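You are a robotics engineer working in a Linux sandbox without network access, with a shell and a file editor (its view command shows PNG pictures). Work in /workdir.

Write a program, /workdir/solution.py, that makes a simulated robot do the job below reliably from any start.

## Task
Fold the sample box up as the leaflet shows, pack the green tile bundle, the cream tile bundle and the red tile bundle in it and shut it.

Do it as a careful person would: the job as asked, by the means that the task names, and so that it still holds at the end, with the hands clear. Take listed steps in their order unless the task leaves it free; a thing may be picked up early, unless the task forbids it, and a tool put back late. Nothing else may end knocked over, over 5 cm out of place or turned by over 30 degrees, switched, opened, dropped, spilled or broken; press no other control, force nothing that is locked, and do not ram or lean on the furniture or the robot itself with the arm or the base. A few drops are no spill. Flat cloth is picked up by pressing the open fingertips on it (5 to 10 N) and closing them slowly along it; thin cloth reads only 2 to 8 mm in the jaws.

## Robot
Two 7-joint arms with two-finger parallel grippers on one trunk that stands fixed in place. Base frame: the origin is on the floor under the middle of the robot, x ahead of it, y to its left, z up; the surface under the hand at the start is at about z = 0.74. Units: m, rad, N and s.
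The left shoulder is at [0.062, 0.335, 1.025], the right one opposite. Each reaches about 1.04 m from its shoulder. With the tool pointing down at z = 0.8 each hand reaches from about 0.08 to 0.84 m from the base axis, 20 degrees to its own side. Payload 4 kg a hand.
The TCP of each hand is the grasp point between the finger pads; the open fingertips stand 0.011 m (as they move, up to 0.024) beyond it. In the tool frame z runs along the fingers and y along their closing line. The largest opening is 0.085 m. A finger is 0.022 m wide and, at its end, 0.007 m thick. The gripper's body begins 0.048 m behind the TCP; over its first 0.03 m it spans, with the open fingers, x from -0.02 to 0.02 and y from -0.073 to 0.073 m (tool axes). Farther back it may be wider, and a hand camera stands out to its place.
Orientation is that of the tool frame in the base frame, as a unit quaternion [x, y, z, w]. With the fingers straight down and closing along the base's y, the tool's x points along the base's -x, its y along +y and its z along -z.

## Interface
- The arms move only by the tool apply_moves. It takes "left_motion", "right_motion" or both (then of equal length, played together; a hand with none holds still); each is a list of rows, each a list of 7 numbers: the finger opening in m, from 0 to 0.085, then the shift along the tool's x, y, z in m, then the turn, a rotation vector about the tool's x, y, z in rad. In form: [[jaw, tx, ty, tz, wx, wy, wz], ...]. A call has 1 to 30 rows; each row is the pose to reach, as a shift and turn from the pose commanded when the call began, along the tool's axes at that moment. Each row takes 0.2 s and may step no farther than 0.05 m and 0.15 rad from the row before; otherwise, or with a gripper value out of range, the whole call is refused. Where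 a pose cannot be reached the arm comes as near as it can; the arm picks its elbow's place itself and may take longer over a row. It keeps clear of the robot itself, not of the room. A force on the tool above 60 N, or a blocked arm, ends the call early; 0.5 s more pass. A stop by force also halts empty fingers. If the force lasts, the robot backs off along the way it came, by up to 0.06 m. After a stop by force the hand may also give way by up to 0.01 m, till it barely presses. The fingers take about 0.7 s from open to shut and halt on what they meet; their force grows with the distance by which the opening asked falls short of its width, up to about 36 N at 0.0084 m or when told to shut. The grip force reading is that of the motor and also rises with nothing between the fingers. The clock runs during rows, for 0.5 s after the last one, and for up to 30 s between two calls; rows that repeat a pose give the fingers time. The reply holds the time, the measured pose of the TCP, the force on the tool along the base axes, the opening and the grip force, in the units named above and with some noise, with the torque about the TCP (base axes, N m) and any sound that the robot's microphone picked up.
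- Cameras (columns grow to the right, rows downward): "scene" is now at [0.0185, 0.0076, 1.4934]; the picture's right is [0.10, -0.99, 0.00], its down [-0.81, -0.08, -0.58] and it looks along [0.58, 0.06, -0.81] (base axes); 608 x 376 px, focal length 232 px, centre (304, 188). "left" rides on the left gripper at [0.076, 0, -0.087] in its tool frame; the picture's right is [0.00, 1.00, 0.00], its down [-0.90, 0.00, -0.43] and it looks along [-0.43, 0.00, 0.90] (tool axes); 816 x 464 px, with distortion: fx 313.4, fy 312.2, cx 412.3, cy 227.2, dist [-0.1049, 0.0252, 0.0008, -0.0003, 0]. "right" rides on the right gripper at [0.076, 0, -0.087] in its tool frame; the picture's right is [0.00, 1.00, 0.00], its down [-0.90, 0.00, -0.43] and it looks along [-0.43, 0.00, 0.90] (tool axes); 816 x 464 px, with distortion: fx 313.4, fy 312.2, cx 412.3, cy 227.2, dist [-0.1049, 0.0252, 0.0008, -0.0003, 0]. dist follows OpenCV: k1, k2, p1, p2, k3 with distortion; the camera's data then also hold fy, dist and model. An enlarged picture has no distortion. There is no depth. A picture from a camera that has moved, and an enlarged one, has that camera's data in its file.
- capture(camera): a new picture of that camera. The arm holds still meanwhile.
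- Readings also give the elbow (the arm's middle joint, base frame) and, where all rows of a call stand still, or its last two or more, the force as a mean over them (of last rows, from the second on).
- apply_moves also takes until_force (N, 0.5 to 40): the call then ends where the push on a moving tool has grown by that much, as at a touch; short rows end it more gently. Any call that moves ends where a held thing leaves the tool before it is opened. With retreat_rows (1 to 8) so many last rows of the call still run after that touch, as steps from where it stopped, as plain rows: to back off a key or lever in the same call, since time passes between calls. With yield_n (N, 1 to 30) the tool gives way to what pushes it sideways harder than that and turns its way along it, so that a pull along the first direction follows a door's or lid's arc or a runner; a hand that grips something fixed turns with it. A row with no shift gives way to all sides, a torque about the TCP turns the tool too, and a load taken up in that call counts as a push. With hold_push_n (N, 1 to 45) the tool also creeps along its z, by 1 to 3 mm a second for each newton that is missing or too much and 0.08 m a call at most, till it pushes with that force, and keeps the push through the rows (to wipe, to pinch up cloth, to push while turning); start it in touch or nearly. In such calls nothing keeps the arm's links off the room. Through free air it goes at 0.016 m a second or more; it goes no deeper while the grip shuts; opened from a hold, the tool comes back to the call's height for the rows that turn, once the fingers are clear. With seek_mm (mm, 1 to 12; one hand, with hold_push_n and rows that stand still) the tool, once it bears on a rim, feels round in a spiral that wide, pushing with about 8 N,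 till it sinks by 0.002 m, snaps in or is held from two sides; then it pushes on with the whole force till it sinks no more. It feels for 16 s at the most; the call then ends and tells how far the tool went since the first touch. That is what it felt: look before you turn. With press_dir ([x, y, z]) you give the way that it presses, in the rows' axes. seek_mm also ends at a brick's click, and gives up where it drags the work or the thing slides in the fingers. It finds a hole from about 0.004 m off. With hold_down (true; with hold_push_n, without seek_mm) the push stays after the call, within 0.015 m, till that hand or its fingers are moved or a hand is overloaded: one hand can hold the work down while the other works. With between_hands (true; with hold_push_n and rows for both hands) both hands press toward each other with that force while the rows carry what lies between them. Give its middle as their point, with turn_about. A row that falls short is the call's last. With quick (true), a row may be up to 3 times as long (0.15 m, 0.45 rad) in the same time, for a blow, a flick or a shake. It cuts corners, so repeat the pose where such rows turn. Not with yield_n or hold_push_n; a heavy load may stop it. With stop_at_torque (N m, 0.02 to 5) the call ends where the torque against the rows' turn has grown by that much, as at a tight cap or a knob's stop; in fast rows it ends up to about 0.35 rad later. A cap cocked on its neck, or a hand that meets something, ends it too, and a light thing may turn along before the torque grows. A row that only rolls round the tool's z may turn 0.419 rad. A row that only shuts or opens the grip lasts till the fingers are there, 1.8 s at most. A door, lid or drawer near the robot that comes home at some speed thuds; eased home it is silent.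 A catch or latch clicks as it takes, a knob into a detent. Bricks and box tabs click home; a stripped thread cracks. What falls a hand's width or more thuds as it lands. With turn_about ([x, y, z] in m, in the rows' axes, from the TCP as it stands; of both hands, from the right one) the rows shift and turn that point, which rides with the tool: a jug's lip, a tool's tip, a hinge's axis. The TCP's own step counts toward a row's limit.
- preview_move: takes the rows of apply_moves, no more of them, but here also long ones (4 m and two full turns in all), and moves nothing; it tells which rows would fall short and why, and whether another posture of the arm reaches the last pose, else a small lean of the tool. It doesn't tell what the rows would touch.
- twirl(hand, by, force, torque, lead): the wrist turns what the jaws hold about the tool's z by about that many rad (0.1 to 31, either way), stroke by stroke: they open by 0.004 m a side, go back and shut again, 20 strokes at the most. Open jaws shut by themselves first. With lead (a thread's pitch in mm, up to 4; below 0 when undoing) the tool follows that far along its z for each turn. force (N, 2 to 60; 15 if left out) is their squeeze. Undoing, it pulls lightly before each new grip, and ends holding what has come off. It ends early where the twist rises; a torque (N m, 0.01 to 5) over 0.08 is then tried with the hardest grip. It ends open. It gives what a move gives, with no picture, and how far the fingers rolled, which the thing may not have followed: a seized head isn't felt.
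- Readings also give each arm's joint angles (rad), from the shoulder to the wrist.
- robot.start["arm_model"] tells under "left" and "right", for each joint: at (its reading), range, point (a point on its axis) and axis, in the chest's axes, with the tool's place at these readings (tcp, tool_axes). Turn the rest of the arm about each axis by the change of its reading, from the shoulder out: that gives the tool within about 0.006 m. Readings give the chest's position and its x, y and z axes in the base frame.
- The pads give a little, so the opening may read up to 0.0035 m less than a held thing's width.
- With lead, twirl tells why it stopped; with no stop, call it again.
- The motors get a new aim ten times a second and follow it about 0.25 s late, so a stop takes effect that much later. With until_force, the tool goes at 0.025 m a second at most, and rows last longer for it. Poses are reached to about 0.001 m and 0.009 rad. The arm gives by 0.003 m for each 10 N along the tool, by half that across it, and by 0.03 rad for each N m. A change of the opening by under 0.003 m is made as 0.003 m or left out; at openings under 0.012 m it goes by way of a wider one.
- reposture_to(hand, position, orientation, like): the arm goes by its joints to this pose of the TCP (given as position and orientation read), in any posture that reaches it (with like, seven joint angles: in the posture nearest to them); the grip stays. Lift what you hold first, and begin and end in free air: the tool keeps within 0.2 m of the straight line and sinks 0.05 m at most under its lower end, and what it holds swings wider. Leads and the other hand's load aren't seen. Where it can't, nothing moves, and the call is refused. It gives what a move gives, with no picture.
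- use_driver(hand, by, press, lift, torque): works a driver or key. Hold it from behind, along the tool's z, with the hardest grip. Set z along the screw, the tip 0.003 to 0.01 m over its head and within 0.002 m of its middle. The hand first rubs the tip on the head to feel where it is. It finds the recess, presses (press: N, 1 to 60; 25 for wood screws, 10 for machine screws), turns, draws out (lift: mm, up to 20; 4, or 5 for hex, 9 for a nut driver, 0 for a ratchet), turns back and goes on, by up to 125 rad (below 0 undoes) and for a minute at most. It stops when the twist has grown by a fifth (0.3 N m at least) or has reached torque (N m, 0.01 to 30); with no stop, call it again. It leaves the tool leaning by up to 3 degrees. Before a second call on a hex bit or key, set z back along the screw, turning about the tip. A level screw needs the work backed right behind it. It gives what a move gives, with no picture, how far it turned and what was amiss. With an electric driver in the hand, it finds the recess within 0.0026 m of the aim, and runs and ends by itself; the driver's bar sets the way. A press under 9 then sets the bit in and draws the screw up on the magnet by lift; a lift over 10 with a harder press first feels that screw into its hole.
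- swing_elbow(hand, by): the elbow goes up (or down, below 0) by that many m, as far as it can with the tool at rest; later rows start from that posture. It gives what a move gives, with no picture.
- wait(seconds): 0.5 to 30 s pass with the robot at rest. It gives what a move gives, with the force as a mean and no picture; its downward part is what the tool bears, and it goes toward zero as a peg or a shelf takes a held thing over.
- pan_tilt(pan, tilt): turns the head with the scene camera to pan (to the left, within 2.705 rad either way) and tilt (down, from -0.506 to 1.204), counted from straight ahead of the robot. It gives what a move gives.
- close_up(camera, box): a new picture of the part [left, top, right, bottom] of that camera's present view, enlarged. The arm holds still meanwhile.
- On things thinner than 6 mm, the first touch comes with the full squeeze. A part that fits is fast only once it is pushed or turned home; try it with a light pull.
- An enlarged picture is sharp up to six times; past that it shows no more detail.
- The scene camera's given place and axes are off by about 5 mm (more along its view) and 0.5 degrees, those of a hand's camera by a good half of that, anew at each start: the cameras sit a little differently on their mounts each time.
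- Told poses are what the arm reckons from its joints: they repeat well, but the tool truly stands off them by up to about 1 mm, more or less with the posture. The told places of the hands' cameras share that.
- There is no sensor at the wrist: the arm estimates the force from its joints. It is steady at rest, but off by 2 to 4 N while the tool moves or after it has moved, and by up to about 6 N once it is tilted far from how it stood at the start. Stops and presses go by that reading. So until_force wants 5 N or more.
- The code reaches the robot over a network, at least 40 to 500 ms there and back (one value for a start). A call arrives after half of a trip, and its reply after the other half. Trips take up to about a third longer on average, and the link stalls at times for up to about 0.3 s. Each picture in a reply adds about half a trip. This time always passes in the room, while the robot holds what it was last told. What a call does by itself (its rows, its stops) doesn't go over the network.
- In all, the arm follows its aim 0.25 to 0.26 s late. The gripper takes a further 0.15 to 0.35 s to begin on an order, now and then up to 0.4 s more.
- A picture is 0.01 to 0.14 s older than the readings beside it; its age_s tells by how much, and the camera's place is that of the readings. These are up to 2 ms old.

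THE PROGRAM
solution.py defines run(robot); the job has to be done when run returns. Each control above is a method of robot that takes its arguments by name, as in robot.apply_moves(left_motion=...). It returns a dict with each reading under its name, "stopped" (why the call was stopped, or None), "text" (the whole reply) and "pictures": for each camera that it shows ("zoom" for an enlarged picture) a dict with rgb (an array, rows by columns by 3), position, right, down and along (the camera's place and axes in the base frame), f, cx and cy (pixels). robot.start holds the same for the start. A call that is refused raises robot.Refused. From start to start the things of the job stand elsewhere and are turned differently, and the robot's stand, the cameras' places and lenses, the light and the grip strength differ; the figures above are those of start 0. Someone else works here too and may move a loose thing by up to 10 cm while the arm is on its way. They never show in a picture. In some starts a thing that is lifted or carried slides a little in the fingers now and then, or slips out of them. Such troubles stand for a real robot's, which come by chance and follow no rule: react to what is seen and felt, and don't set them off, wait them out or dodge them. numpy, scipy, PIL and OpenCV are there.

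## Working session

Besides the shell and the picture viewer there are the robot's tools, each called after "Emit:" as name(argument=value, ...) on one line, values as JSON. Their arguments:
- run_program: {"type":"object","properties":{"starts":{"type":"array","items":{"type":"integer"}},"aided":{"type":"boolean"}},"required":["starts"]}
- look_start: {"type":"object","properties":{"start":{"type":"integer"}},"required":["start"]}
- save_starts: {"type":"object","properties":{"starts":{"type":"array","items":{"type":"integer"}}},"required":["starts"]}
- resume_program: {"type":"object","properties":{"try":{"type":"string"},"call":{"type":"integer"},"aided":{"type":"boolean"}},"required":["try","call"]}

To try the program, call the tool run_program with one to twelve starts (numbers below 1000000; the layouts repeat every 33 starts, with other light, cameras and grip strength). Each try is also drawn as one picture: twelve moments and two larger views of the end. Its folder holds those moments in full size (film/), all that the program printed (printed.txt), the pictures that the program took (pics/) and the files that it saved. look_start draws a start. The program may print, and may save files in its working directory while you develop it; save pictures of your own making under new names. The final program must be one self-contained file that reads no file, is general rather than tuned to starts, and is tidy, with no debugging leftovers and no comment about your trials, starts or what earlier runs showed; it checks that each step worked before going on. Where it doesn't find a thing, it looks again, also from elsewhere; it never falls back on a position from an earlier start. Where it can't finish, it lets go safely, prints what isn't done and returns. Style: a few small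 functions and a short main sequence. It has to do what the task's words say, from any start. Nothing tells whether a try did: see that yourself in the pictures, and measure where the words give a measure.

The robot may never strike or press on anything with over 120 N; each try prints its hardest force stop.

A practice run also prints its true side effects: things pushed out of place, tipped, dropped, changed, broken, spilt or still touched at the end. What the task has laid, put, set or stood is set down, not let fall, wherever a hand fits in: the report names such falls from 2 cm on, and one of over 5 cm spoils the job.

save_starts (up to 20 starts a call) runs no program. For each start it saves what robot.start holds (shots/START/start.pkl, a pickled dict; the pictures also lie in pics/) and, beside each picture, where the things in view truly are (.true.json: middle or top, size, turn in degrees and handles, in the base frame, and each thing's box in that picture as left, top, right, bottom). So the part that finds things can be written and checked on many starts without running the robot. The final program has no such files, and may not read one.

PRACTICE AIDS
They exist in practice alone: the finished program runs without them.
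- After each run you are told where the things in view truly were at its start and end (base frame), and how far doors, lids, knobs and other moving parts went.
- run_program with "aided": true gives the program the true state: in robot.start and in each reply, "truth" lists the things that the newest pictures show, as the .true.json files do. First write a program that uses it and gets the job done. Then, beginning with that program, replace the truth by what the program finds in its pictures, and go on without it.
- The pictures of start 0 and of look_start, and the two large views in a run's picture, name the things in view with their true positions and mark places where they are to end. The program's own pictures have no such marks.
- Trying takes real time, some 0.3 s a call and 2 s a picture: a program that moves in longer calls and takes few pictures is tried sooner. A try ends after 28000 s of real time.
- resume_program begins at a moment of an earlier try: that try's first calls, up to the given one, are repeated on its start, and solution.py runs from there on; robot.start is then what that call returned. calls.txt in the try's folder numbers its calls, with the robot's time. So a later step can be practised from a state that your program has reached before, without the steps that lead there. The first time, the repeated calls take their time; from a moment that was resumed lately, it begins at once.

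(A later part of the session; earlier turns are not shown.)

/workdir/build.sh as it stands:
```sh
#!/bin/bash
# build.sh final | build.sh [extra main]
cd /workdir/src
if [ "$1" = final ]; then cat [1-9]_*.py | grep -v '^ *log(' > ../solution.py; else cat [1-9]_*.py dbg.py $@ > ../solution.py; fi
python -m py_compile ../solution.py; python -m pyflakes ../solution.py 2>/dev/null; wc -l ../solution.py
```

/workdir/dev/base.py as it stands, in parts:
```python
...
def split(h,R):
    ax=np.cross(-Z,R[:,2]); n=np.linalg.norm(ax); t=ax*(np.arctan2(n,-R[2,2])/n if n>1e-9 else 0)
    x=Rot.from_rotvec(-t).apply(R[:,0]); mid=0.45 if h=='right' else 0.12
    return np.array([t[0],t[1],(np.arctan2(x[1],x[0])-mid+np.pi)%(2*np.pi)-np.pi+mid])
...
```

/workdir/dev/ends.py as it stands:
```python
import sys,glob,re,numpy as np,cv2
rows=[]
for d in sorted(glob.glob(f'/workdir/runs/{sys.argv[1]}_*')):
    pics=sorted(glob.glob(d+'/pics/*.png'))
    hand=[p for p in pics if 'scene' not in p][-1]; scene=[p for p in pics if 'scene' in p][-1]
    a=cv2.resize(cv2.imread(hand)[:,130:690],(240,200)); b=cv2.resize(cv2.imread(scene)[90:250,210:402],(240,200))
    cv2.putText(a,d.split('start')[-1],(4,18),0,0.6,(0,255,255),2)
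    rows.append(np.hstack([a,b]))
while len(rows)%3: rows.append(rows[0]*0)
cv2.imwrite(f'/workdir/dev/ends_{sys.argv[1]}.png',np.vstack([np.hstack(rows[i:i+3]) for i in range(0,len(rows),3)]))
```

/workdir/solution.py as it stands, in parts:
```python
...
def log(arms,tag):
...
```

```bash
cd /workdir && sed -n 225,405p src/4_fold.py
```

```text
    start_back_ear(arms, box, -1)
    fold_ear(arms, box, 1, 1)
    fold_ear(arms, box, -1, 1)
    length = WALL + LID + FLAP
    swing_up(arms, box, 1, length, hold, 60, 0)
    arms.go(back, *[scooping(box, 1, length, angle) for angle in (90, 93, 95)])
    arms.wait(10)
    arms.go(back, *[scooping(box, 1, length, angle) for angle in range(90, 29, -4)], scooping(box, 1, length + 43, 25))
    log(arms, "back wall")


# ---------------------------------------------------------------- Folding and shutting the lid


def on_lid(slope, distance):
    """The point at a distance from the lid's hinge on its middle line, when back wall and lid rise at one slope."""
    return END_HINGE * B + HALF * UP + (WALL + distance) * rising(B, slope)


def wing_way(side, slope, angle):
    return side * A * cos(angle) + rising(B, slope + 90) * sin(angle)


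def twist(arms, hand, what, there, back):
    """Pinches a panel of the lid, turns it through some grips, and eases it back through others."""
    pinch(arms, hand, there[0].opened(OPEN).back(100), there[0], what)
    arms.go(hand, *there)
    arms.wait(3)
    free = back[-1].opened(26)
    arms.go(hand, *back, free, free, free, free, free.back(100))
    log(arms, what)


def crease_wing(arms, box, side):
    def grip(angle):
        out = wing_way(side, LID_REST, angle)
        return box.pose(on_lid(LID_REST, 127) + side * WING_HINGE * A + 30 * out, -rising(B, LID_REST), side * out)

    twist(arms, hands(box)[1], "wing", [*map(grip, np.linspace(0, 90, 13))], [*map(grip, np.linspace(85, 55, 5))])


def crease_flap(arms, box):
    """Folds the flap and lays the lid down with it. The flap is left springy: it is what keeps the lid shut."""
    def grip(slope, angle):
        out = rising(B, slope + angle)
        return box.pose(on_lid(slope, LID) + 18 * out, -out, A)

    twist(arms, hands(box)[1], "flap", [grip(*step) for step in np.linspace((LID_REST, 0), (0, 100), 15)],
          [grip(0, angle) for angle in np.linspace(95, 60, 5)])


def overfold_wing(arms, box, side):
    """Presses a wing over onto the lid, so that it stands upright by itself afterwards."""
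    back = hands(box)[1]
    out = side * A

    def pushing(angle):
        edge = on_lid(0, 95) + out * WING_HINGE + (WING - 2) * rising(out, angle)
        return box.pose(edge - 14 * rising(out, max(angle, 90)) + 11 * out, unit(-0.15 * B - UP), A)

    ready = pushing(40).moved(box.axes @ (12 * out))
    arms.go(back, ready.raised(100), ready)
    arms.go(back, *map(pushing, np.linspace(44, 160, 28)))
    log(arms, "over")
    arms.wait(12)
    arms.go(back, *map(pushing, range(150, 69, -10)), pushing(70).moved(box.axes @ (6 * out)))
    lift_clear(arms, back)
    log(arms, "wing")


def fold_lid_edges(arms, box):
    front = hands(box)[0]
    crease_wing(arms, box, 1)
    crease_wing(arms, box, -1)
    crease_flap(arms, box)
    let_go(arms, front)
    press(arms, front, box, on_lid(0, 14) + 4 * UP, along=unit(0.55 * B - UP), depth=10)
    overfold_wing(arms, box, 1)
    overfold_wing(arms, box, -1)
    release(arms, front, 110)


def touching(box, spot, normal):
    """The front hand, lying low, with its fingertips on a face."""
    along, top = -rising(-B, 35), rising(-B, 125)
    return box.pose(spot + 6.5 * abs(normal @ top) * normal, along, A)


def front_stop(box):
    return touching(box, 45 * UP - (END_HINGE + HALF) * B, -B)


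def flap_push(box, lid, angle):
    normal = rising(B, lid + angle)
    hinge = on_lid(90, 0) + LID * rising(B, 90 + lid)
    spot = hinge + np.interp(angle, [60, 100], [30, 24]) * rising(B, 90 + lid + angle)
    return touching(box, spot + HALF * normal, normal)


def lid_push(box, lid, wall=90.0, distance=60.0, jaw=72.0):
    """One finger on the lid; as the lid comes down, the other one comes to stand behind the back wall."""
    normal = rising(B, wall + lid - 90)
    spot = on_lid(wall, 0) + distance * rising(B, wall + lid) + HALF * normal
    span = spot - (on_lid(wall, 0) + HALF * B - 12 * UP)
    slope = max(30, np.degrees(np.arctan2(-span[1], span[2])))
    top, jaw = rising(B, slope + 90), min(jaw, np.linalg.norm(span))
    return box.pose(spot + max(0, -6.5 * normal @ top) * normal - jaw / 2 * top, -rising(B, slope), A, jaw)


def raise_lid(arms, box):
    """Lifts the lid by a wing, so that it stays high enough for a finger to get under it."""
    back = hands(box)[1]
    side = 1 if box.origin[0] < 460 else -1

    def grip(slope):
        along, out = rising(B, slope), wing_way(side, slope, 95)
        return box.pose(on_lid(slope, 85) + side * WING_HINGE * A + 22 * out, -along * cos(42) - out * sin(42), out)

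    pinch(arms, back, grip(0).opened(36).raised(120), grip(0), "wing")
    arms.go(back, *map(grip, range(4, 81, 4)))
    arms.wait(10)
    free = grip(32).opened(24)
    arms.go(back, *map(grip, range(76, 31, -4)), free, free, free, free, free.moved(90 * UP))
    log(arms, "lid raised")


def swing_lid_over(arms, box):
    """Pushes the lid up and over till the wings have started down between the sides."""
    back = hands(box)[1]
    ready = scooping(box, 1, 275, 9)
    arms.go(back, ready.raised(260), ready, *[scooping(box, 1, 216, angle) for angle in range(12, 77, 4)])
    log(arms, "lid up")
    arms.go(back, *[lid_push(box, 0, *step) for step in np.linspace((79, 140, 0), (90, 60, 72), 9)],
            *[lid_push(box, lid) for lid in range(3, 58, 3)])
    log(arms, "lid over")


def tuck_flap(arms, box):
    """Bends the flap back with one hand while the other lowers the lid, till the flap is behind the front wall."""
    front, back = hands(box)
    arms.go(front, front_stop(box).back(15), flap_push(box, 64, 40).back(30))
    arms.go(back, *[lid_push(box, lid) for lid in (60, 63, 66)])
    arms.go(front, *[flap_push(box, 64, angle) for angle in np.linspace(45, 116, 16)])
    log(arms, "flap bent")
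    arms.move({back: [lid_push(box, lid) for lid in (69, 72, 75, 77, 79, 81, 82)],
               front: [flap_push(box, lid, 116) for lid in (67, 70, 72, 74, 75, 76, 77)]})
    log(arms, "flap in")
    arms.go(front, *[flap_push(box, 77, angle) for angle in (108, 100, 92)], flap_push(box, 76, 80).back(15),
            front_stop(box).back(15), front_stop(box))


def press_lid_home(arms, box):
    """Presses the lid level; if something holds it up, eases it back and returns False."""
    back = hands(box)[1]
    for lids in ((83, 85), (87, 89, 91, 93)):
        arms.go(back, *[lid_push(box, lid) for lid in lids])
        log(arms, f"lid {lids[-1]} short {arms.measured(back).tip[2] - arms.aim[back].tip[2]:.1f}")
        if arms.measured(back).tip[2] - arms.aim[back].tip[2] > 4.5:
            arms.go(back, *[lid_push(box, lid) for lid in range(lids[-1], 56, -3)])
            return False
    arms.wait(10)
    return True


def shut_lid(arms, box):
    front, back = hands(box)
    arms.go(front, front_stop(box).back(20).raised(110), front_stop(box).back(20))
    arms.go(front, front_stop(box), step=8)
    raise_lid(arms, box)
    swing_lid_over(arms, box)
    for _ in range(3):
        tuck_flap(arms, box)
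        if press_lid_home(arms, box):
            break
    else:
        raise Trouble("the lid does not go down")
    arms.go(back, arms.aim[back].moved(box.axes @ (4 * B + 20 * UP)), step=4)
    arms.go(front, front_stop(box).back(60))
    step_aside(arms, *SIDE)
    log(arms, f"shut, slope {lid_slope(arms.look('scene'), box)}")
    if lid_slope(arms.look("scene"), box) > 10:
```

```bash
cd /workdir && ./build.sh final && cp solution.py final_079.py && awk 'length>120' solution.py | wc -l && grep -c "log(" solution.py; diff final_073.py solution.py
```

```text
1211 ../solution.py
0
1
29a30
> GRIP_JAW, GRIP_HEIGHT = 38.0, 3.5  # The opening asked for a tile, and the fingertips' height over its underside.
560c561,562
<         grip = Pose.of(spot + max(7, 2 + 11 * sin(lean)) * UP, ahead * sin(lean) - UP * cos(lean), ahead, 74)
---
>         tip = spot + max(GRIP_HEIGHT, 2 + 11 * sin(lean)) * UP
>         grip = Pose.of(tip, ahead * sin(lean) - UP * cos(lean), ahead, GRIP_JAW).opened(74)
598,599c600
<         closed = Pose(grip.tip, grip.axes, 38)
<         arms.go(hand, Pose(grip.tip, grip.axes, 56), closed, closed, closed, closed)
---
>         arms.go(hand, grip.opened(56), *[grip.opened(GRIP_JAW)] * 4)
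608c609
<     arms.go(hand, goal.moved(-2 * UP), until_force=10, carrying=True)
---
>     arms.go(hand, goal.moved(-2 * UP), step=2.5, until_force=10, carrying=True)
611c612
<     lift_clear(arms, hand, height=97)
---
>     lift_clear(arms, hand, height=100)
630c631
<         lift_clear(arms, hand, height=97)
---
>         lift_clear(arms, hand, height=100)
641c642
<         goal = destination(hand, Pose(grip.tip, grip.axes, 38))
---
>         goal = destination(hand, grip.opened(GRIP_JAW))
700c701
<         return box.pose([*spot, 7 + 2 * HALF], camera=camera, jaw=grip.jaw)
---
>         return box.pose([*spot, GRIP_HEIGHT + 2 * HALF], camera=camera, jaw=grip.jaw)
1186c1187
<                 set_down(arms, hand, arms.aim[hand].raised(7))
---
>                 set_down(arms, hand, arms.aim[hand].raised(GRIP_HEIGHT))
```

Emit:
run_program(starts=[148,150,153,154,155,156,158,159,161,162,164])

```text
start 148: the program ran to its end; ended at 718 s after 277 calls; force stops 0; side effects: none; picture: runs/079_start148/film.png
truly, at the start (base frame, m): sample box middle [0.541, -0.052, 0.741], turned 148.0 degrees; green tile bundle middle [0.442, 0.212, 0.749], turned 180.0 degrees; sample box inside top [0.54, -0.053, 0.743], turned 148.0 degrees; cream tile bundle middle [0.772, 0.146, 0.749], turned -135.0 degrees; red tile bundle middle [0.592, -0.457, 0.749], turned 126.0 degrees; sample box left lid wing middle [0.505, -0.292, 0.741], turned to 0.0 degrees (shut 90.0, open 0.0); sample box lid middle [0.425, -0.238, 0.741], turned to -0.0 degrees (shut 90.0, open 0.0); sample box left back ear middle [0.572, -0.203, 0.741], turned to 0.0 degrees (shut 90.0, open 0.0); sample box back wall middle [0.481, -0.147, 0.741], turned to -0.0 degrees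 (shut 90.0, open 0.0); sample box right front ear middle [0.509, 0.1, 0.741], turned to -0.0 degrees (shut 90.0, open 0.0); sample box lid flap middle [0.371, -0.325, 0.741], turned to 0.0 degrees (shut 90.0, open 0.0); sample box right lid wing middle [0.341, -0.189, 0.741], turned to 0.0 degrees (shut 90.0, open 0.0); sample box right back ear middle [0.391, -0.09, 0.741], turned to 0.0 degrees (shut 90.0, open 0.0); sample box right side middle [0.45, 0.005, 0.741], turned to -0.0 degrees (shut 90.0, open 0.0); sample box left side middle [0.632, -0.108, 0.741], turned to -0.0 degrees (shut 90.0, open 0.0); sample box wall top middle [0.615, 0.068, 0.741], turned to -0.0 degrees (shut 90.0, open 0.0)
truly, at the end (base frame, m): sample box middle [0.467, 0.071, 0.741], turned -180.0 degrees; green tile bundle middle [0.501, 0.094, 0.752], turned 180.0 degrees; sample box inside top [0.467, 0.069, 0.743], turned -180.0 degrees; cream tile bundle middle [0.44, 0.093, 0.752], turned -90.0 degrees
truly, parts that move: sample box left lid wing turns from 90 (shut) to 0 (open) degrees: 0 at the start, 0 to 159.1 on the way, 94.7 at the end; sample box lid turns from 90 (shut) to 0 (open) degrees: -0 at the start, -1.8 to 94.4 on the way, 94.4 at the end; sample box left back ear turns from 90 (shut) to 0 (open) degrees: 0 at the start, -27.9 to 144.6 on the way, 89.5 at the end; sample box back wall turns from 90 (shut) to 0 (open) degrees: -0 at the start, -1.7 to 90.5 on the way, 87.7 at the end; sample box right front ear turns from 90 (shut) to 0 (open) degrees: -0 at the start, -31.3 to 143.8 on the way, 89.6 at the end; sample box lid flap turns from 90 (shut) to 0 (open) degrees: 0 at the start, 0 to 99.9 on the way, 85.4 at the end; sample box right lid wing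 turns from 90 (shut) to 0 (open) degrees: 0 at the start, 0 to 162.2 on the way, 94.7 at the end; sample box right back ear turns from 90 (shut) to 0 (open) degrees: 0 at the start, -31.2 to 146.8 on the way, 89.5 at the end
The box is folded, packed and shut.

start 150: the program ran to its end; ended at 651 s after 266 calls; force stops 0; side effects: none; picture: runs/079_start150/film.png
truly, at the start (base frame, m): sample box middle [0.645, 0.087, 0.741], turned -179.0 degrees; green tile bundle middle [0.828, 0.253, 0.749], turned -120.0 degrees; sample box inside top [0.645, 0.085, 0.743], turned -179.0 degrees; cream tile bundle middle [0.798, 0.365, 0.749], turned -137.0 degrees; red tile bundle middle [0.693, -0.38, 0.749], turned -117.0 degrees; sample box right lid wing middle [0.551, -0.137, 0.741], turned to 0.0 degrees (shut 90.0, open 0.0); sample box right front ear middle [0.537, 0.198, 0.741], turned to -0.0 degrees (shut 90.0, open 0.0); sample box lid middle [0.648, -0.133, 0.741], turned to 0.0 degrees (shut 90.0, open 0.0); sample box lid flap middle [0.649, -0.235, 0.741], turned to 0.0 degrees (shut 90.0, open 0.0); sample box right back ear middle [0.539, -0.026, 0.741], turned to 0.0 degrees (shut 90.0, open 0.0); sample box inner wall middle [0.643, 0.256, 0.741], turned to -0.0 degrees (shut 90.0, open 0.0); sample box wall top middle [0.644, 0.228, 0.741], turned to -0.0 degrees (shut 90.0, open 0.0); sample box front wall middle [0.644, 0.199, 0.741], turned to -0.0 degrees (shut 90.0, open 0.0); sample box right side middle [0.538, 0.085, 0.741], turned to -0.0 degrees (shut 90.0, open 0.0); sample box back wall middle [0.646, -0.026, 0.741], turned to -0.0 degrees (shut 90.0, open 0.0); sample box left lid wing middle [0.745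, -0.135, 0.741], turned to 0.0 degrees (shut 90.0, open 0.0)
truly, at the end (base frame, m): sample box middle [0.526, 0.071, 0.741], turned -180.0 degrees; green tile bundle middle [0.555, 0.093, 0.752], turned -90.0 degrees; sample box inside top [0.526, 0.07, 0.743], turned -180.0 degrees; cream tile bundle middle [0.497, 0.092, 0.752], turned -179.0 degrees
truly, parts that move: sample box right lid wing turns from 90 (shut) to 0 (open) degrees: 0 at the start, 0 to 160.8 on the way, 95.2 at the end; sample box right front ear turns from 90 (shut) to 0 (open) degrees: -0 at the start, -34.2 to 146.3 on the way, 89.6 at the end; sample box lid turns from 90 (shut) to 0 (open) degrees: 0 at the start, -2 to 93.6 on the way, 93.6 at the end; sample box lid flap turns from 90 (shut) to 0 (open) degrees: 0 at the start, 0 to 99.8 on the way, 86.1 at the end; sample box right back ear turns from 90 (shut) to 0 (open) degrees: 0 at the start, -34.1 to 145.7 on the way, 89.5 at the end; sample box inner wall turns from 90 (shut) to 0 (open) degrees: -0 at the start, -0 to 107.4 on the way, 90.1 at the end; sample box wall top turns from 90 (shut) to 0 (open) degrees: -0 at the start, -0 to 98.3 on the way, 89.1 at the end; sample box front wall turns from 90 (shut) to 0 (open) degrees: -0 at the start, -0 to 90.6 on the way, 89.4 at the end
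The box is folded, packed and shut.

start 153: the program ran to its end; ended at 753 s after 267 calls; force stops 0; side effects: none; picture: runs/079_start153/film.png
truly, at the start (base frame, m): sample box middle [0.599, -0.023, 0.741], turned 12.0 degrees; green tile bundle middle [0.838, 0.146, 0.749], turned -32.0 degrees; sample box inside top [0.599, -0.022, 0.743], turned 12.0 degrees; cream tile bundle middle [0.682, 0.302, 0.749], turned 116.0 degrees; red tile bundle middle [0.767, -0.494, 0.749], turned 28.0 degrees; sample box lid middle [0.555, 0.191, 0.741], turned to 0.0 degrees (shut 90.0, open 0.0); sample box left lid wing middle [0.459, 0.175, 0.741], turned to 0.0 degrees (shut 90.0, open 0.0); sample box lid flap middle [0.534, 0.291, 0.741], turned to 0.0 degrees (shut 90.0, open 0.0); sample box left front ear middle [0.517, -0.155, 0.741], turned to -0.0 degrees (shut 90.0, open 0.0); sample box back wall middle [0.576, 0.086, 0.741], turned to -0.0 degrees (shut 90.0, open 0.0); sample box left back ear middle [0.472, 0.064, 0.741], turned to 0.0 degrees (shut 90.0, open 0.0); sample box right lid wing middle [0.649, 0.214, 0.741], turned to 0.0 degrees (shut 90.0, open 0.0); sample box inner wall middle [0.634, -0.19, 0.741], turned to -0.0 degrees (shut 90.0, open 0.0); sample box wall top middle [0.628, -0.162, 0.741], turned to -0.0 degrees (shut 90.0, open 0.0); sample box right back ear middle [0.681, 0.108, 0.741], turned to 0.0 degrees (shut 90.0, open 0.0); sample box front wall middle [0.622, -0.133, 0.741], turned to -0.0 degrees (shut 90.0, open 0.0)
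truly, at the end (base frame, m): sample box middle [0.519, -0.072, 0.741], turned 0.0 degrees; green tile bundle middle [0.547, -0.093, 0.752], turned 0.0 degrees; sample box inside top [0.519, -0.07, 0.743], turned 0.0 degrees; cream tile bundle middle [0.489, -0.093, 0.752], turned 90.0 degrees
truly, parts that move: sample box lid turns from 90 (shut) to 0 (open) degrees: 0 at the start, -1.9 to 94.3 on the way, 94.3 at the end; sample box left lid wing turns from 90 (shut) to 0 (open) degrees: 0 at the start, -0.1 to 160 on the way, 94.6 at the end; sample box lid flap turns from 90 (shut) to 0 (open) degrees: 0 at the start, 0 to 102.2 on the way, 85.4 at the end; sample box left front ear turns from 90 (shut) to 0 (open) degrees: -0 at the start, -27.9 to 144.1 on the way, 89.6 at the end; sample box back wall turns from 90 (shut) to 0 (open) degrees: -0 at the start, -1.7 to 90.5 on the way, 87.7 at the end; sample box left back ear turns from 90 (shut) to 0 (open) degrees: 0 at the start, -27.9 to 146 on the way, 89.5 at the end; sample box right lid wing turns from 90 (shut) to 0 (open) degrees: 0 at the start, -0.2 to 156.7 on the way, 93.4 at the end; sample box inner wall turns from 90 (shut) to 0 (open) degrees: -0 at the start, -0 to 108.2 on the way, 91.3 at the end
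The box is folded, packed and shut.

start 154: the program ran to its end; ended at 669 s after 266 calls; force stops 0; side effects: none; picture: runs/079_start154/film.png
truly, at the start (base frame, m): sample box middle [0.59, 0.041, 0.741], turned -152.0 degrees; green tile bundle middle [0.761, 0.208, 0.749], turned -146.0 degrees; sample box inside top [0.59, 0.04, 0.743], turned -152.0 degrees; cream tile bundle middle [0.522, 0.309, 0.749], turned 156.0 degrees; red tile bundle middle [0.614, -0.444, 0.749], turned 120.0 degrees; sample box right back ear middle [0.549, -0.108, 0.741], turned to 0.0 degrees (shut 90.0, open 0.0); sample box right lid wing middle [0.61, -0.201, 0.741], turned to 0.0 degrees (shut 90.0, open 0.0); sample box right side middle [0.495, -0.01, 0.741], turned to -0.0 degrees (shut 90.0, open 0.0); sample box lid middle [0.694, -0.152, 0.741], turned to 0.0 degrees (shut 90.0, open 0.0); sample box back wall middle [0.643, -0.058, 0.741], turned to -0.0 degrees (shut 90.0, open 0.0); sample box inner wall middle [0.509, 0.19, 0.741], turned to -0.0 degrees (shut 90.0, open 0.0); sample box wall top middle [0.523, 0.165, 0.741], turned to -0.0 degrees (shut 90.0, open 0.0); sample box front wall middle [0.536, 0.14, 0.741], turned to -0.0 degrees (shut 90.0, open 0.0); sample box lid flap middle [0.743, -0.242, 0.741], turned to 0.0 degrees (shut 90.0, open 0.0); sample box left front ear middle [0.63, 0.191, 0.741], turned to -0.0 degrees (shut 90.0, open 0.0); sample box right front ear middle [0.442, 0.089, 0.741], turned to -0.0 degrees (shut 90.0, open 0.0)
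truly, at the end (base frame, m): sample box middle [0.472, 0.071, 0.741], turned 180.0 degrees; green tile bundle middle [0.5, 0.092, 0.752], turned -180.0 degrees; sample box inside top [0.472, 0.069, 0.743], turned 180.0 degrees; cream tile bundle middle [0.439, 0.092, 0.752], turned -179.0 degrees
truly, parts that move: sample box right back ear turns from 90 (shut) to 0 (open) degrees: 0 at the start, -40.2 to 146.1 on the way, 89.5 at the end; sample box right lid wing turns from 90 (shut) to 0 (open) degrees: 0 at the start, -0.1 to 160.9 on the way, 94.6 at the end; sample box right side turns from 90 (shut) to 0 (open) degrees: -0 at the start, -0.1 to 149.7 on the way, 89.7 at the end; sample box lid turns from 90 (shut) to 0 (open) degrees: 0 at the start, -1.8 to 94.2 on the way, 94.2 at the end; sample box back wall turns from 90 (shut) to 0 (open) degrees: -0 at the start, -1.8 to 90.5 on the way, 87.7 at the end; sample box inner wall turns from 90 (shut) to 0 (open) degrees: -0 at the start, -0 to 107.7 on the way, 90.3 at the end; sample box wall top turns from 90 (shut) to 0 (open) degrees: -0 at the start, -0 to 98.2 on the way, 88.9 at the end; sample box front wall turns from 90 (shut) to 0 (open) degrees: -0 at the start, -0 to 90.7 on the way, 89.4 at the end
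The box is folded, packed and shut.

start 155: the program ran to its end; ended at 734 s after 275 calls; force stops 0; side effects: none; picture: runs/079_start155/film.png
truly, at the start (base frame, m): sample box middle [0.625, -0.031, 0.741], turned -178.0 degrees; green tile bundle middle [0.747, 0.242, 0.749], turned -41.0 degrees; sample box inside top [0.625, -0.032, 0.743], turned -178.0 degrees; cream tile bundle middle [0.608, 0.424, 0.749], turned 103.0 degrees; red tile bundle middle [0.657, -0.402, 0.749], turned 80.0 degrees; sample box right back ear middle [0.521, -0.145, 0.741], turned to 0.0 degrees (shut 90.0, open 0.0); sample box right front ear middle [0.514, 0.079, 0.741], turned to -0.0 degrees (shut 90.0, open 0.0); sample box inner wall middle [0.62, 0.139, 0.741], turned to -0.0 degrees (shut 90.0, open 0.0); sample box right side middle [0.517, -0.034, 0.741], turned to -0.0 degrees (shut 90.0, open 0.0); sample box wall top middle [0.621, 0.11, 0.741], turned to -0.0 degrees (shut 90.0, open 0.0); sample box right lid wing middle [0.534, -0.256, 0.741], turned to 0.0 degrees (shut 90.0, open 0.0); sample box front wall middle [0.621, 0.082, 0.741], turned to -0.0 degrees (shut 90.0, open 0.0); sample box back wall middle [0.628, -0.143, 0.741], turned to -0.0 degrees (shut 90.0, open 0.0); sample box lid middle [0.631, -0.25, 0.741], turned to 0.0 degrees (shut 90.0, open 0.0); sample box left front ear middle [0.728, 0.085, 0.741], turned to -0.0 degrees (shut 90.0, open 0.0); sample box left back ear middle [0.735, -0.139, 0.741], turned to 0.0 degrees (shut 90.0, open 0.0)
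truly, at the end (base frame, m): sample box middle [0.472, 0.071, 0.741], turned -180.0 degrees; green tile bundle middle [0.5, 0.094, 0.752], turned 1.0 degrees; sample box inside top [0.472, 0.069, 0.743], turned -180.0 degrees; cream tile bundle middle [0.44, 0.093, 0.752], turned 91.0 degrees
truly, parts that move: sample box right back ear turns from 90 (shut) to 0 (open) degrees: 0 at the start, -39.4 to 146.3 on the way, 89.5 at the end; sample box right front ear turns from 90 (shut) to 0 (open) degrees: -0 at the start, -39.4 to 147.1 on the way, 89.6 at the end; sample box inner wall turns from 90 (shut) to 0 (open) degrees: -0 at the start, -0 to 107.4 on the way, 90 at the end; sample box right side turns from 90 (shut) to 0 (open) degrees: -0 at the start, -0.1 to 149.5 on the way, 89.8 at the end; sample box wall top turns from 90 (shut) to 0 (open) degrees: -0 at the start, -0 to 98.2 on the way, 89.3 at the end; sample box right lid wing turns from 90 (shut) to 0 (open) degrees: 0 at the start, 0 to 161.2 on the way, 94.7 at the end; sample box front wall turns from 90 (shut) to 0 (open) degrees: -0 at the start, -0 to 90.6 on the way, 89.4 at the end; sample box back wall turns from 90 (shut) to 0 (open) degrees: -0 at the start, -1.7 to 90.5 on the way, 87.7 at the end
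The box is folded, packed and shut.

start 156: the program ran to its end; ended at 733 s after 275 calls; force stops 0; side effects: none; picture: runs/079_start156/film.png
truly, at the start (base frame, m): sample box middle [0.504, -0.038, 0.741], turned -27.0 degrees; green tile bundle middle [0.48, 0.26, 0.749], turned 46.0 degrees; sample box inside top [0.505, -0.036, 0.743], turned -27.0 degrees; cream tile bundle middle [0.424, 0.36, 0.749], turned -177.0 degrees; red tile bundle middle [0.539, -0.416, 0.749], turned -13.0 degrees; sample box right front ear middle [0.549, -0.186, 0.741], turned to -0.0 degrees (shut 90.0, open 0.0); sample box inner wall middle [0.428, -0.189, 0.741], turned to -0.0 degrees (shut 90.0, open 0.0); sample box wall top middle [0.441, -0.164, 0.741], turned to -0.0 degrees (shut 90.0, open 0.0); sample box left lid wing middle [0.518, 0.205, 0.741], turned to 0.0 degrees (shut 90.0, open 0.0); sample box front wall middle [0.454, -0.138, 0.741], turned to -0.0 degrees (shut 90.0, open 0.0); sample box left back ear middle [0.459, 0.11, 0.741], turned to 0.0 degrees (shut 90.0, open 0.0); sample box lid middle [0.603, 0.158, 0.741], turned to 0.0 degrees (shut 90.0, open 0.0); sample box right side middle [0.6, -0.086, 0.741], turned to -0.0 degrees (shut 90.0, open 0.0); sample box lid flap middle [0.649, 0.25, 0.741], turned to 0.0 degrees (shut 90.0, open 0.0); sample box left front ear middle [0.358, -0.09, 0.741], turned to -0.0 degrees (shut 90.0, open 0.0); sample box back wall middle [0.555, 0.063, 0.741], turned to -0.0 degrees (shut 90.0, open 0.0)
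truly, at the end (base frame, m): sample box middle [0.421, -0.071, 0.741], turned 0.0 degrees; green tile bundle middle [0.454, -0.093, 0.752], turned 0.0 degrees; sample box inside top [0.421, -0.069, 0.743], turned 0.0 degrees; cream tile bundle middle [0.395, -0.093, 0.752], turned -179.0 degrees
truly, parts that move: sample box right front ear turns from 90 (shut) to 0 (open) degrees: -0 at the start, -34.5 to 145.7 on the way, 89.6 at the end; sample box inner wall turns from 90 (shut) to 0 (open) degrees: -0 at the start, -0 to 108.2 on the way, 89.3 at the end; sample box wall top turns from 90 (shut) to 0 (open) degrees: -0 at the start, -0.1 to 98.2 on the way, 89.9 at the end; sample box left lid wing turns from 90 (shut) to 0 (open) degrees: 0 at the start, -0.1 to 159.4 on the way, 94.7 at the end; sample box front wall turns from 90 (shut) to 0 (open) degrees: -0 at the start, -0 to 90.5 on the way, 89.4 at the end; sample box left back ear turns from 90 (shut) to 0 (open) degrees: 0 at the start, -33.3 to 146.8 on the way, 89.4 at the end; sample box lid turns from 90 (shut) to 0 (open) degrees: 0 at the start, -2.3 to 93.8 on the way, 93.8 at the end; sample box right side turns from 90 (shut) to 0 (open) degrees: -0 at the start, -0 to 148.4 on the way, 89.8 at the end
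The box is folded, packed and shut.

start 158: the program ran to its end; ended at 754 s after 286 calls; force stops 0; side effects: none; picture: runs/079_start158/film.png
truly, at the start (base frame, m): sample box middle [0.663, -0.06, 0.741], turned 174.0 degrees; green tile bundle middle [0.845, 0.181, 0.749], turned -108.0 degrees; sample box inside top [0.662, -0.062, 0.743], turned 174.0 degrees; cream tile bundle middle [0.73, 0.237, 0.749], turned 117.0 degrees; red tile bundle middle [0.585, -0.474, 0.749], turned -171.0 degrees; sample box right lid wing middle [0.544, -0.272, 0.741], turned to 0.0 degrees (shut 90.0, open 0.0); sample box right back ear middle [0.545, -0.161, 0.741], turned to 0.0 degrees (shut 90.0, open 0.0); sample box lid middle [0.641, -0.278, 0.741], turned to 0.0 degrees (shut 90.0, open 0.0); sample box back wall middle [0.652, -0.172, 0.741], turned to -0.0 degrees (shut 90.0, open 0.0); sample box right side middle [0.556, -0.05, 0.741], turned to -0.0 degrees (shut 90.0, open 0.0); sample box lid flap middle [0.631, -0.38, 0.741], turned to 0.0 degrees (shut 90.0, open 0.0); sample box right front ear middle [0.567, 0.062, 0.741], turned to -0.0 degrees (shut 90.0, open 0.0); sample box left lid wing middle [0.737, -0.291, 0.741], turned to 0.0 degrees (shut 90.0, open 0.0); sample box inner wall middle [0.679, 0.109, 0.741], turned to -0.0 degrees (shut 90.0, open 0.0); sample box left back ear middle [0.758, -0.182, 0.741], turned to 0.0 degrees (shut 90.0, open 0.0); sample box wall top middle [0.676, 0.08, 0.741], turned to -0.0 degrees (shut 90.0, open 0.0)
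truly, at the end (base frame, m): sample box middle [0.577, 0.071, 0.741], turned 180.0 degrees; green tile bundle middle [0.606, 0.091, 0.752], turned -90.0 degrees; sample box inside top [0.577, 0.069, 0.743], turned 180.0 degrees; cream tile bundle middle [0.545, 0.092, 0.752], turned 90.0 degrees
truly, parts that move: sample box right lid wing turns from 90 (shut) to 0 (open) degrees: 0 at the start, -0.2 to 158.9 on the way, 94.6 at the end; sample box right back ear turns from 90 (shut) to 0 (open) degrees: 0 at the start, -27.9 to 148 on the way, 89.5 at the end; sample box lid turns from 90 (shut) to 0 (open) degrees: 0 at the start, -3.1 to 93.8 on the way, 93.8 at the end; sample box back wall turns from 90 (shut) to 0 (open) degrees: -0 at the start, -1.7 to 90.5 on the way, 87.6 at the end; sample box right side turns from 90 (shut) to 0 (open) degrees: -0 at the start, -0 to 146.7 on the way, 90 at the end; sample box lid flap turns from 90 (shut) to 0 (open) degrees: 0 at the start, 0 to 99.9 on the way, 86 at the end; sample box right front ear turns from 90 (shut) to 0 (open) degrees: -0 at the start, -27.9 to 145.1 on the way, 89.6 at the end; sample box left lid wing turns from 90 (shut) to 0 (open) degrees: 0 at the start, -0.2 to 157.1 on the way, 93.4 at the end
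The box is folded, packed and shut.

start 159: the program ran to its end; ended at 698 s after 285 calls; force stops 0; side effects: none; picture: runs/079_start159/film.png
truly, at the start (base frame, m): sample box middle [0.573, 0.073, 0.741], turned -171.0 degrees; green tile bundle middle [0.854, 0.324, 0.749], turned 88.0 degrees; sample box inside top [0.574, 0.071, 0.743], turned -171.0 degrees; cream tile bundle middle [0.453, 0.341, 0.749], turned 39.0 degrees; red tile bundle middle [0.572, -0.436, 0.749], turned -88.0 degrees; sample box right back ear middle [0.486, -0.055, 0.741], turned to 0.0 degrees (shut 90.0, open 0.0); sample box right lid wing middle [0.514, -0.163, 0.741], turned to 0.0 degrees (shut 90.0, open 0.0); sample box inner wall middle [0.545, 0.24, 0.741], turned to -0.0 degrees (shut 90.0, open 0.0); sample box wall top middle [0.55, 0.212, 0.741], turned to -0.0 degrees (shut 90.0, open 0.0); sample box right front ear middle [0.449, 0.166, 0.741], turned to -0.0 degrees (shut 90.0, open 0.0); sample box front wall middle [0.555, 0.184, 0.741], turned to -0.0 degrees (shut 90.0, open 0.0); sample box back wall middle [0.592, -0.038, 0.741], turned to -0.0 degrees (shut 90.0, open 0.0); sample box right side middle [0.468, 0.055, 0.741], turned to -0.0 degrees (shut 90.0, open 0.0); sample box lid middle [0.609, -0.143, 0.741], turned to 0.0 degrees (shut 90.0, open 0.0); sample box lid flap middle [0.626, -0.244, 0.741], turned to 0.0 degrees (shut 90.0, open 0.0); sample box left front ear middle [0.66, 0.201, 0.741], turned to -0.0 degrees (shut 90.0, open 0.0)
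truly, at the end (base frame, m): sample box middle [0.472, 0.071, 0.741], turned 180.0 degrees; green tile bundle middle [0.501, 0.093, 0.752], turned 90.0 degrees; sample box inside top [0.472, 0.07, 0.743], turned 180.0 degrees; cream tile bundle middle [0.441, 0.093, 0.752], turned 0.0 degrees
truly, parts that move: sample box right back ear turns from 90 (shut) to 0 (open) degrees: 0 at the start, -27.9 to 146.8 on the way, 89.5 at the end; sample box right lid wing turns from 90 (shut) to 0 (open) degrees: 0 at the start, -0.3 to 158.9 on the way, 94.3 at the end; sample box inner wall turns from 90 (shut) to 0 (open) degrees: -0 at the start, -0 to 108.3 on the way, 89.7 at the end; sample box wall top turns from 90 (shut) to 0 (open) degrees: -0 at the start, -0 to 98.1 on the way, 89.5 at the end; sample box right front ear turns from 90 (shut) to 0 (open) degrees: -0 at the start, -27.9 to 147.2 on the way, 89.6 at the end; sample box front wall turns from 90 (shut) to 0 (open) degrees: -0 at the start, -0 to 90.6 on the way, 89.4 at the end; sample box back wall turns from 90 (shut) to 0 (open) degrees: -0 at the start, -1.8 to 90.5 on the way, 87.7 at the end; sample box right side turns from 90 (shut) to 0 (open) degrees: -0 at the start, -0.7 to 146.8 on the way, 89.6 at the end
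The box is folded, packed and shut.

start 161: the program ran to its end; ended at 648 s after 263 calls; force stops 0; side effects: none; picture: runs/079_start161/film.png
truly, at the start (base frame, m): sample box middle [0.529, 0.062, 0.741], turned 14.0 degrees; green tile bundle middle [0.627, 0.485, 0.749], turned 30.0 degrees; sample box inside top [0.528, 0.064, 0.743], turned 14.0 degrees; cream tile bundle middle [0.761, 0.361, 0.749], turned -22.0 degrees; red tile bundle middle [0.703, 0.098, 0.749], turned 78.0 degrees; sample box wall top middle [0.563, -0.075, 0.741], turned to -0.0 degrees (shut 90.0, open 0.0); sample box inner wall middle [0.57, -0.102, 0.741], turned to -0.0 degrees (shut 90.0, open 0.0); sample box front wall middle [0.556, -0.047, 0.741], turned to -0.0 degrees (shut 90.0, open 0.0); sample box left front ear middle [0.452, -0.073, 0.741], turned to -0.0 degrees (shut 90.0, open 0.0); sample box right front ear middle [0.66, -0.021, 0.741], turned to -0.0 degrees (shut 90.0, open 0.0); sample box left side middle [0.425, 0.036, 0.741], turned to -0.0 degrees (shut 90.0, open 0.0); sample box lid flap middle [0.451, 0.374, 0.741], turned to 0.0 degrees (shut 90.0, open 0.0); sample box right lid wing middle [0.569, 0.302, 0.741], turned to 0.0 degrees (shut 90.0, open 0.0); sample box right side middle [0.633, 0.088, 0.741], turned to -0.0 degrees (shut 90.0, open 0.0); sample box lid middle [0.475, 0.275, 0.741], turned to 0.0 degrees (shut 90.0, open 0.0); sample box back wall middle [0.501, 0.171, 0.741], turned to -0.0 degrees (shut 90.0, open 0.0)
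truly, at the end (base frame, m): sample box middle [0.474, -0.071, 0.741], turned 0.0 degrees; green tile bundle middle [0.504, -0.094, 0.752], turned 0.0 degrees; sample box inside top [0.474, -0.07, 0.743], turned 0.0 degrees; cream tile bundle middle [0.444, -0.092, 0.752], turned 0.0 degrees; red tile bundle middle [0.472, -0.032, 0.752], turned 0.0 degrees
truly, parts that move: sample box wall top turns from 90 (shut) to 0 (open) degrees: -0 at the start, -0.1 to 98.3 on the way, 89.7 at the end; sample box inner wall turns from 90 (shut) to 0 (open) degrees: -0 at the start, -0 to 108.3 on the way, 89.5 at the end; sample box front wall turns from 90 (shut) to 0 (open) degrees: -0 at the start, -0 to 90.6 on the way, 89.4 at the end; sample box left front ear turns from 90 (shut) to 0 (open) degrees: -0 at the start, -32.9 to 147.1 on the way, 89.6 at the end; sample box right front ear turns from 90 (shut) to 0 (open) degrees: -0 at the start, -27.9 to 144.4 on the way, 89.6 at the end; sample box left side turns from 90 (shut) to 0 (open) degrees: -0 at the start, -0 to 147.9 on the way, 89.5 at the end; sample box lid flap turns from 90 (shut) to 0 (open) degrees: 0 at the start, 0 to 99.7 on the way, 85.9 at the end; sample box right lid wing turns from 90 (shut) to 0 (open) degrees: 0 at the start, -0.1 to 159.1 on the way, 94.6 at the end
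The box is folded, packed and shut.

start 162: the program ran to its end; ended at 671 s after 270 calls; force stops 0; side effects: none; picture: runs/079_start162/film.png
truly, at the start (base frame, m): sample box middle [0.654, 0.19, 0.741], turned 167.0 degrees; green tile bundle middle [0.739, 0.431, 0.749], turned 79.0 degrees; sample box inside top [0.654, 0.188, 0.743], turned 167.0 degrees; cream tile bundle middle [0.639, 0.45, 0.749], turned 71.0 degrees; red tile bundle middle [0.819, -0.201, 0.749], turned 168.0 degrees; sample box lid flap middle [0.582, -0.123, 0.741], turned to 0.0 degrees (shut 90.0, open 0.0); sample box right lid wing middle [0.51, -0.005, 0.741], turned to 0.0 degrees (shut 90.0, open 0.0); sample box lid middle [0.605, -0.024, 0.741], turned to 0.0 degrees (shut 90.0, open 0.0); sample box left lid wing middle [0.698, -0.049, 0.741], turned to 0.0 degrees (shut 90.0, open 0.0); sample box back wall middle [0.629, 0.081, 0.741], turned to -0.0 degrees (shut 90.0, open 0.0); sample box right back ear middle [0.525, 0.105, 0.741], turned to 0.0 degrees (shut 90.0, open 0.0); sample box right front ear middle [0.575, 0.324, 0.741], turned to -0.0 degrees (shut 90.0, open 0.0); sample box left back ear middle [0.733, 0.057, 0.741], turned to 0.0 degrees (shut 90.0, open 0.0); sample box inner wall middle [0.692, 0.355, 0.741], turned to -0.0 degrees (shut 90.0, open 0.0); sample box wall top middle [0.686, 0.328, 0.741], turned to -0.0 degrees (shut 90.0, open 0.0); sample box front wall middle [0.679, 0.299, 0.741], turned to -0.0 degrees (shut 90.0, open 0.0)
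truly, at the end (base frame, m): sample box middle [0.581, 0.071, 0.741], turned 180.0 degrees; green tile bundle middle [0.608, 0.093, 0.752], turned 90.0 degrees; sample box inside top [0.581, 0.069, 0.743], turned 180.0 degrees; cream tile bundle middle [0.549, 0.092, 0.752], turned 90.0 degrees
truly, parts that move: sample box lid flap turns from 90 (shut) to 0 (open) degrees: 0 at the start, 0 to 101.9 on the way, 85.8 at the end; sample box right lid wing turns from 90 (shut) to 0 (open) degrees: 0 at the start, -0.2 to 159.9 on the way, 94.6 at the end; sample box lid turns from 90 (shut) to 0 (open) degrees: 0 at the start, -1.8 to 94 on the way, 94 at the end; sample box left lid wing turns from 90 (shut) to 0 (open) degrees: 0 at the start, -0.1 to 156.4 on the way, 92.6 at the end; sample box back wall turns from 90 (shut) to 0 (open) degrees: -0 at the start, -1.7 to 90.5 on the way, 87.6 at the end; sample box right back ear turns from 90 (shut) to 0 (open) degrees: 0 at the start, -27.9 to 145.8 on the way, 89.5 at the end; sample box right front ear turns from 90 (shut) to 0 (open) degrees: -0 at the start, -27.9 to 145.4 on the way, 89.6 at the end; sample box left back ear turns from 90 (shut) to 0 (open) degrees: 0 at the start, -25.7 to 142.8 on the way, 89.4 at the end
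The box is folded, packed and shut.

start 164: the program ran to its end; ended at 666 s after 276 calls; force stops 0; side effects: none; picture: runs/079_start164/film.png
truly, at the start (base frame, m): sample box middle [0.658, 0.109, 0.741], turned 169.0 degrees; green tile bundle middle [0.71, 0.413, 0.749], turned -111.0 degrees; sample box inside top [0.657, 0.108, 0.743], turned 169.0 degrees; cream tile bundle middle [0.508, 0.341, 0.749], turned 63.0 degrees; red tile bundle middle [0.78, -0.273, 0.749], turned 170.0 degrees; sample box right lid wing middle [0.519, -0.09, 0.741], turned to 0.0 degrees (shut 90.0, open 0.0); sample box lid middle [0.614, -0.106, 0.741], turned to 0.0 degrees (shut 90.0, open 0.0); sample box lid flap middle [0.594, -0.206, 0.741], turned to 0.0 degrees (shut 90.0, open 0.0); sample box right back ear middle [0.531, 0.021, 0.741], turned to 0.0 degrees (shut 90.0, open 0.0); sample box back wall middle [0.635, -0.001, 0.741], turned to -0.0 degrees (shut 90.0, open 0.0); sample box left lid wing middle [0.709, -0.128, 0.741], turned to 0.0 degrees (shut 90.0, open 0.0); sample box left back ear middle [0.741, -0.021, 0.741], turned to 0.0 degrees (shut 90.0, open 0.0); sample box right side middle [0.552, 0.13, 0.741], turned to -0.0 degrees (shut 90.0, open 0.0); sample box right front ear middle [0.575, 0.241, 0.741], turned to -0.0 degrees (shut 90.0, open 0.0); sample box inner wall middle [0.691, 0.276, 0.741], turned to -0.0 degrees (shut 90.0, open 0.0); sample box wall top middle [0.685, 0.248, 0.741], turned to -0.0 degrees (shut 90.0, open 0.0)
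truly, at the end (base frame, m): sample box middle [0.522, 0.071, 0.741], turned -180.0 degrees; green tile bundle middle [0.551, 0.092, 0.752], turned -90.0 degrees; sample box inside top [0.522, 0.069, 0.743], turned -180.0 degrees; cream tile bundle middle [0.492, 0.093, 0.752], turned 0.0 degrees
truly, parts that move: sample box right lid wing turns from 90 (shut) to 0 (open) degrees: 0 at the start, -0.2 to 158.2 on the way, 94.3 at the end; sample box lid turns from 90 (shut) to 0 (open) degrees: 0 at the start, -2.2 to 94 on the way, 94 at the end; sample box lid flap turns from 90 (shut) to 0 (open) degrees: 0 at the start, 0 to 99.8 on the way, 85.8 at the end; sample box right back ear turns from 90 (shut) to 0 (open) degrees: 0 at the start, -27.9 to 146.4 on the way, 89.5 at the end; sample box back wall turns from 90 (shut) to 0 (open) degrees: -0 at the start, -1.7 to 90.5 on the way, 88.1 at the end; sample box left lid wing turns from 90 (shut) to 0 (open) degrees: 0 at the start, 0 to 155.7 on the way, 92.3 at the end; sample box left back ear turns from 90 (shut) to 0 (open) degrees: 0 at the start, -27.9 to 146.4 on the way, 89.5 at the end; sample box right side turns from 90 (shut) to 0 (open) degrees: -0 at the start, -0.4 to 146.8 on the way, 91.1 at the end
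The box is folded, packed and shut.
```

```bash
cd /workdir && grep -n "log(" solution.py; python dev/ends.py 079; cat > dev/slips.py <<'E'
import sys,glob
# a stopped carry is followed by a 1 s wait; no other wait in the program is that short
for d in sorted(glob.glob(f'/workdir/runs/{sys.argv[1]}_*')):
    rows=[l.split() for l in open(d+'/calls.txt') if l[0].isdigit()]
    print(d.split('start')[-1],[(int(b[0]),b[1]) for a,b in zip(rows,rows[1:]) if b[3]=='wait' and float(b[1])-float(a[1])<2.6])
E
grep -n "arms.wait(" solution.py; python dev/slips.py 079; echo; python dev/slips.py 074
```

```text
345:    red, green, blue = np.moveaxis(np.log(rgb + 12), -1, 0)
626:        arms.wait(1)
833:    arms.wait(4)
853:    arms.wait(12)
899:    arms.wait(10)
995:    arms.wait(3)
1012:    arms.wait(10)
1032:    arms.wait(3)
1067:    arms.wait(12)
1122:    arms.wait(10)
1156:    arms.wait(10)
148 []
150 []
153 []
154 []
155 []
156 [(208, '557.5')]
158 []
159 [(246, '587.9')]
161 []
162 [(195, '495.8')]
164 [(216, '522.9')]

133 []
134 []
135 []
137 [(240, '575.6')]
138 []
140 []
141 []
142 []
143 []
144 []
145 []
146 [(246, '612.9')]
```

View /workdir/dev/ends_079.png

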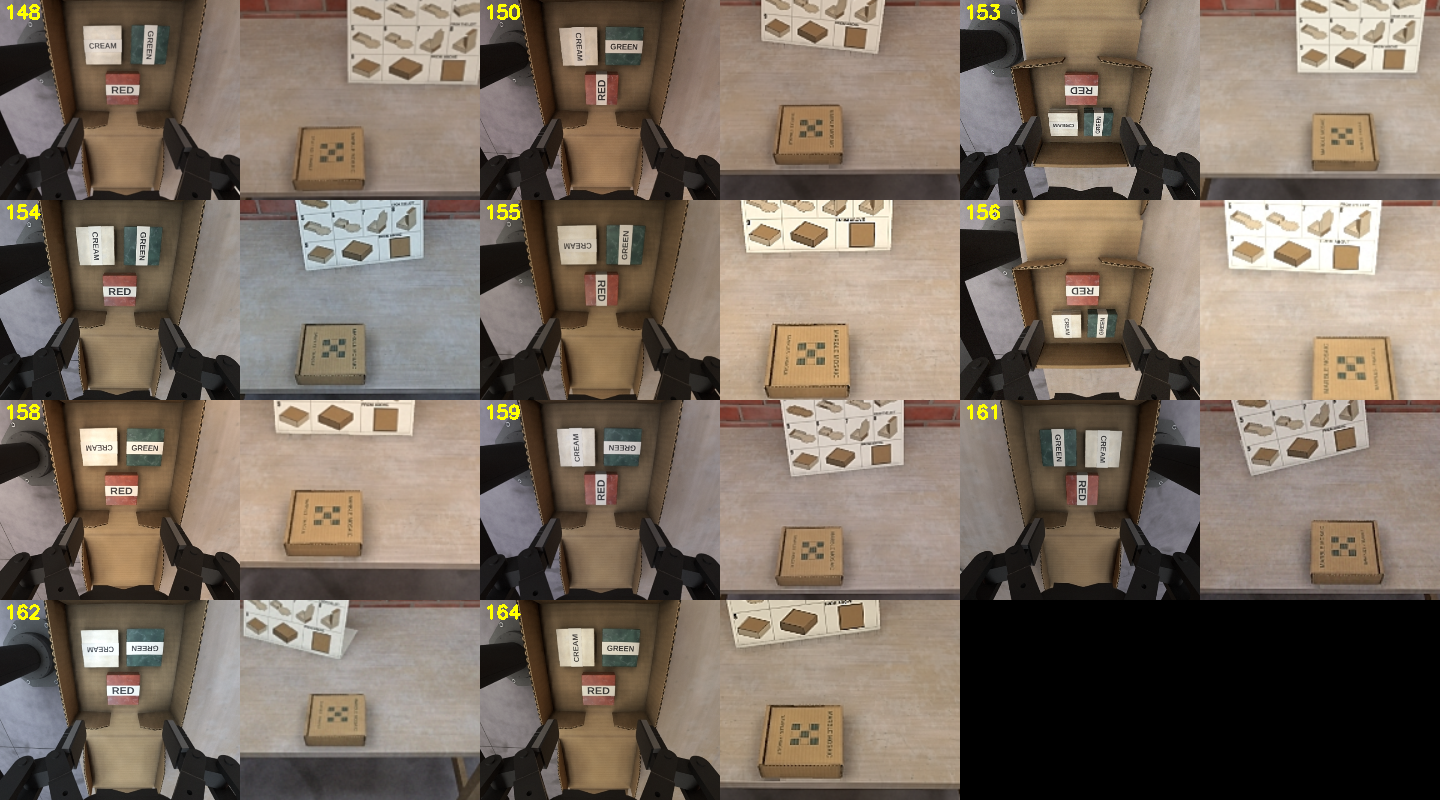

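```bash
cd /workdir && cat > dev/after.py <<'E'
import sys,glob,cv2,numpy as np
ims=[]
for d in sorted(glob.glob(f'/workdir/runs/{sys.argv[1]}_*')):
    rows=[l.split() for l in open(d+'/calls.txt') if l[0].isdigit()]
    pics=[p for p in sorted(glob.glob(d+'/pics/*.png')) if not p.split('/')[-1].startswith('000')]
    caps=[int(r[0]) for r in rows if r[3]=='capture']
    for a,b in zip(rows,rows[1:]):
        if b[3]=='wait' and float(b[1])-float(a[1])<2.6:
            k=next(i for i,c in enumerate(caps) if c>int(b[0]))+len(pics)-len(caps)
            im=cv2.resize(cv2.imread(pics[k]),(408,232)); cv2.putText(im,d.split('start')[-1],(4,18),0,0.6,(0,255,255),2); ims.append(im)
for f in sys.argv[2:]:
    ims.append(cv2.resize(cv2.imread(f)[190:256,226:342],(408,232),interpolation=cv2.INTER_CUBIC))
while len(ims)%3: ims.append(ims[0]*0)
cv2.imwrite('/workdir/dev/after.png',np.vstack([np.hstack(ims[i:i+3]) for i in range(0,len(ims),3)]))
E
python dev/after.py 079 $(ls runs/079_start164/pics/*scene.png | tail -1) $(ls runs/079_start155/pics/*scene.png | tail -1)
```

```text
(no output)
```

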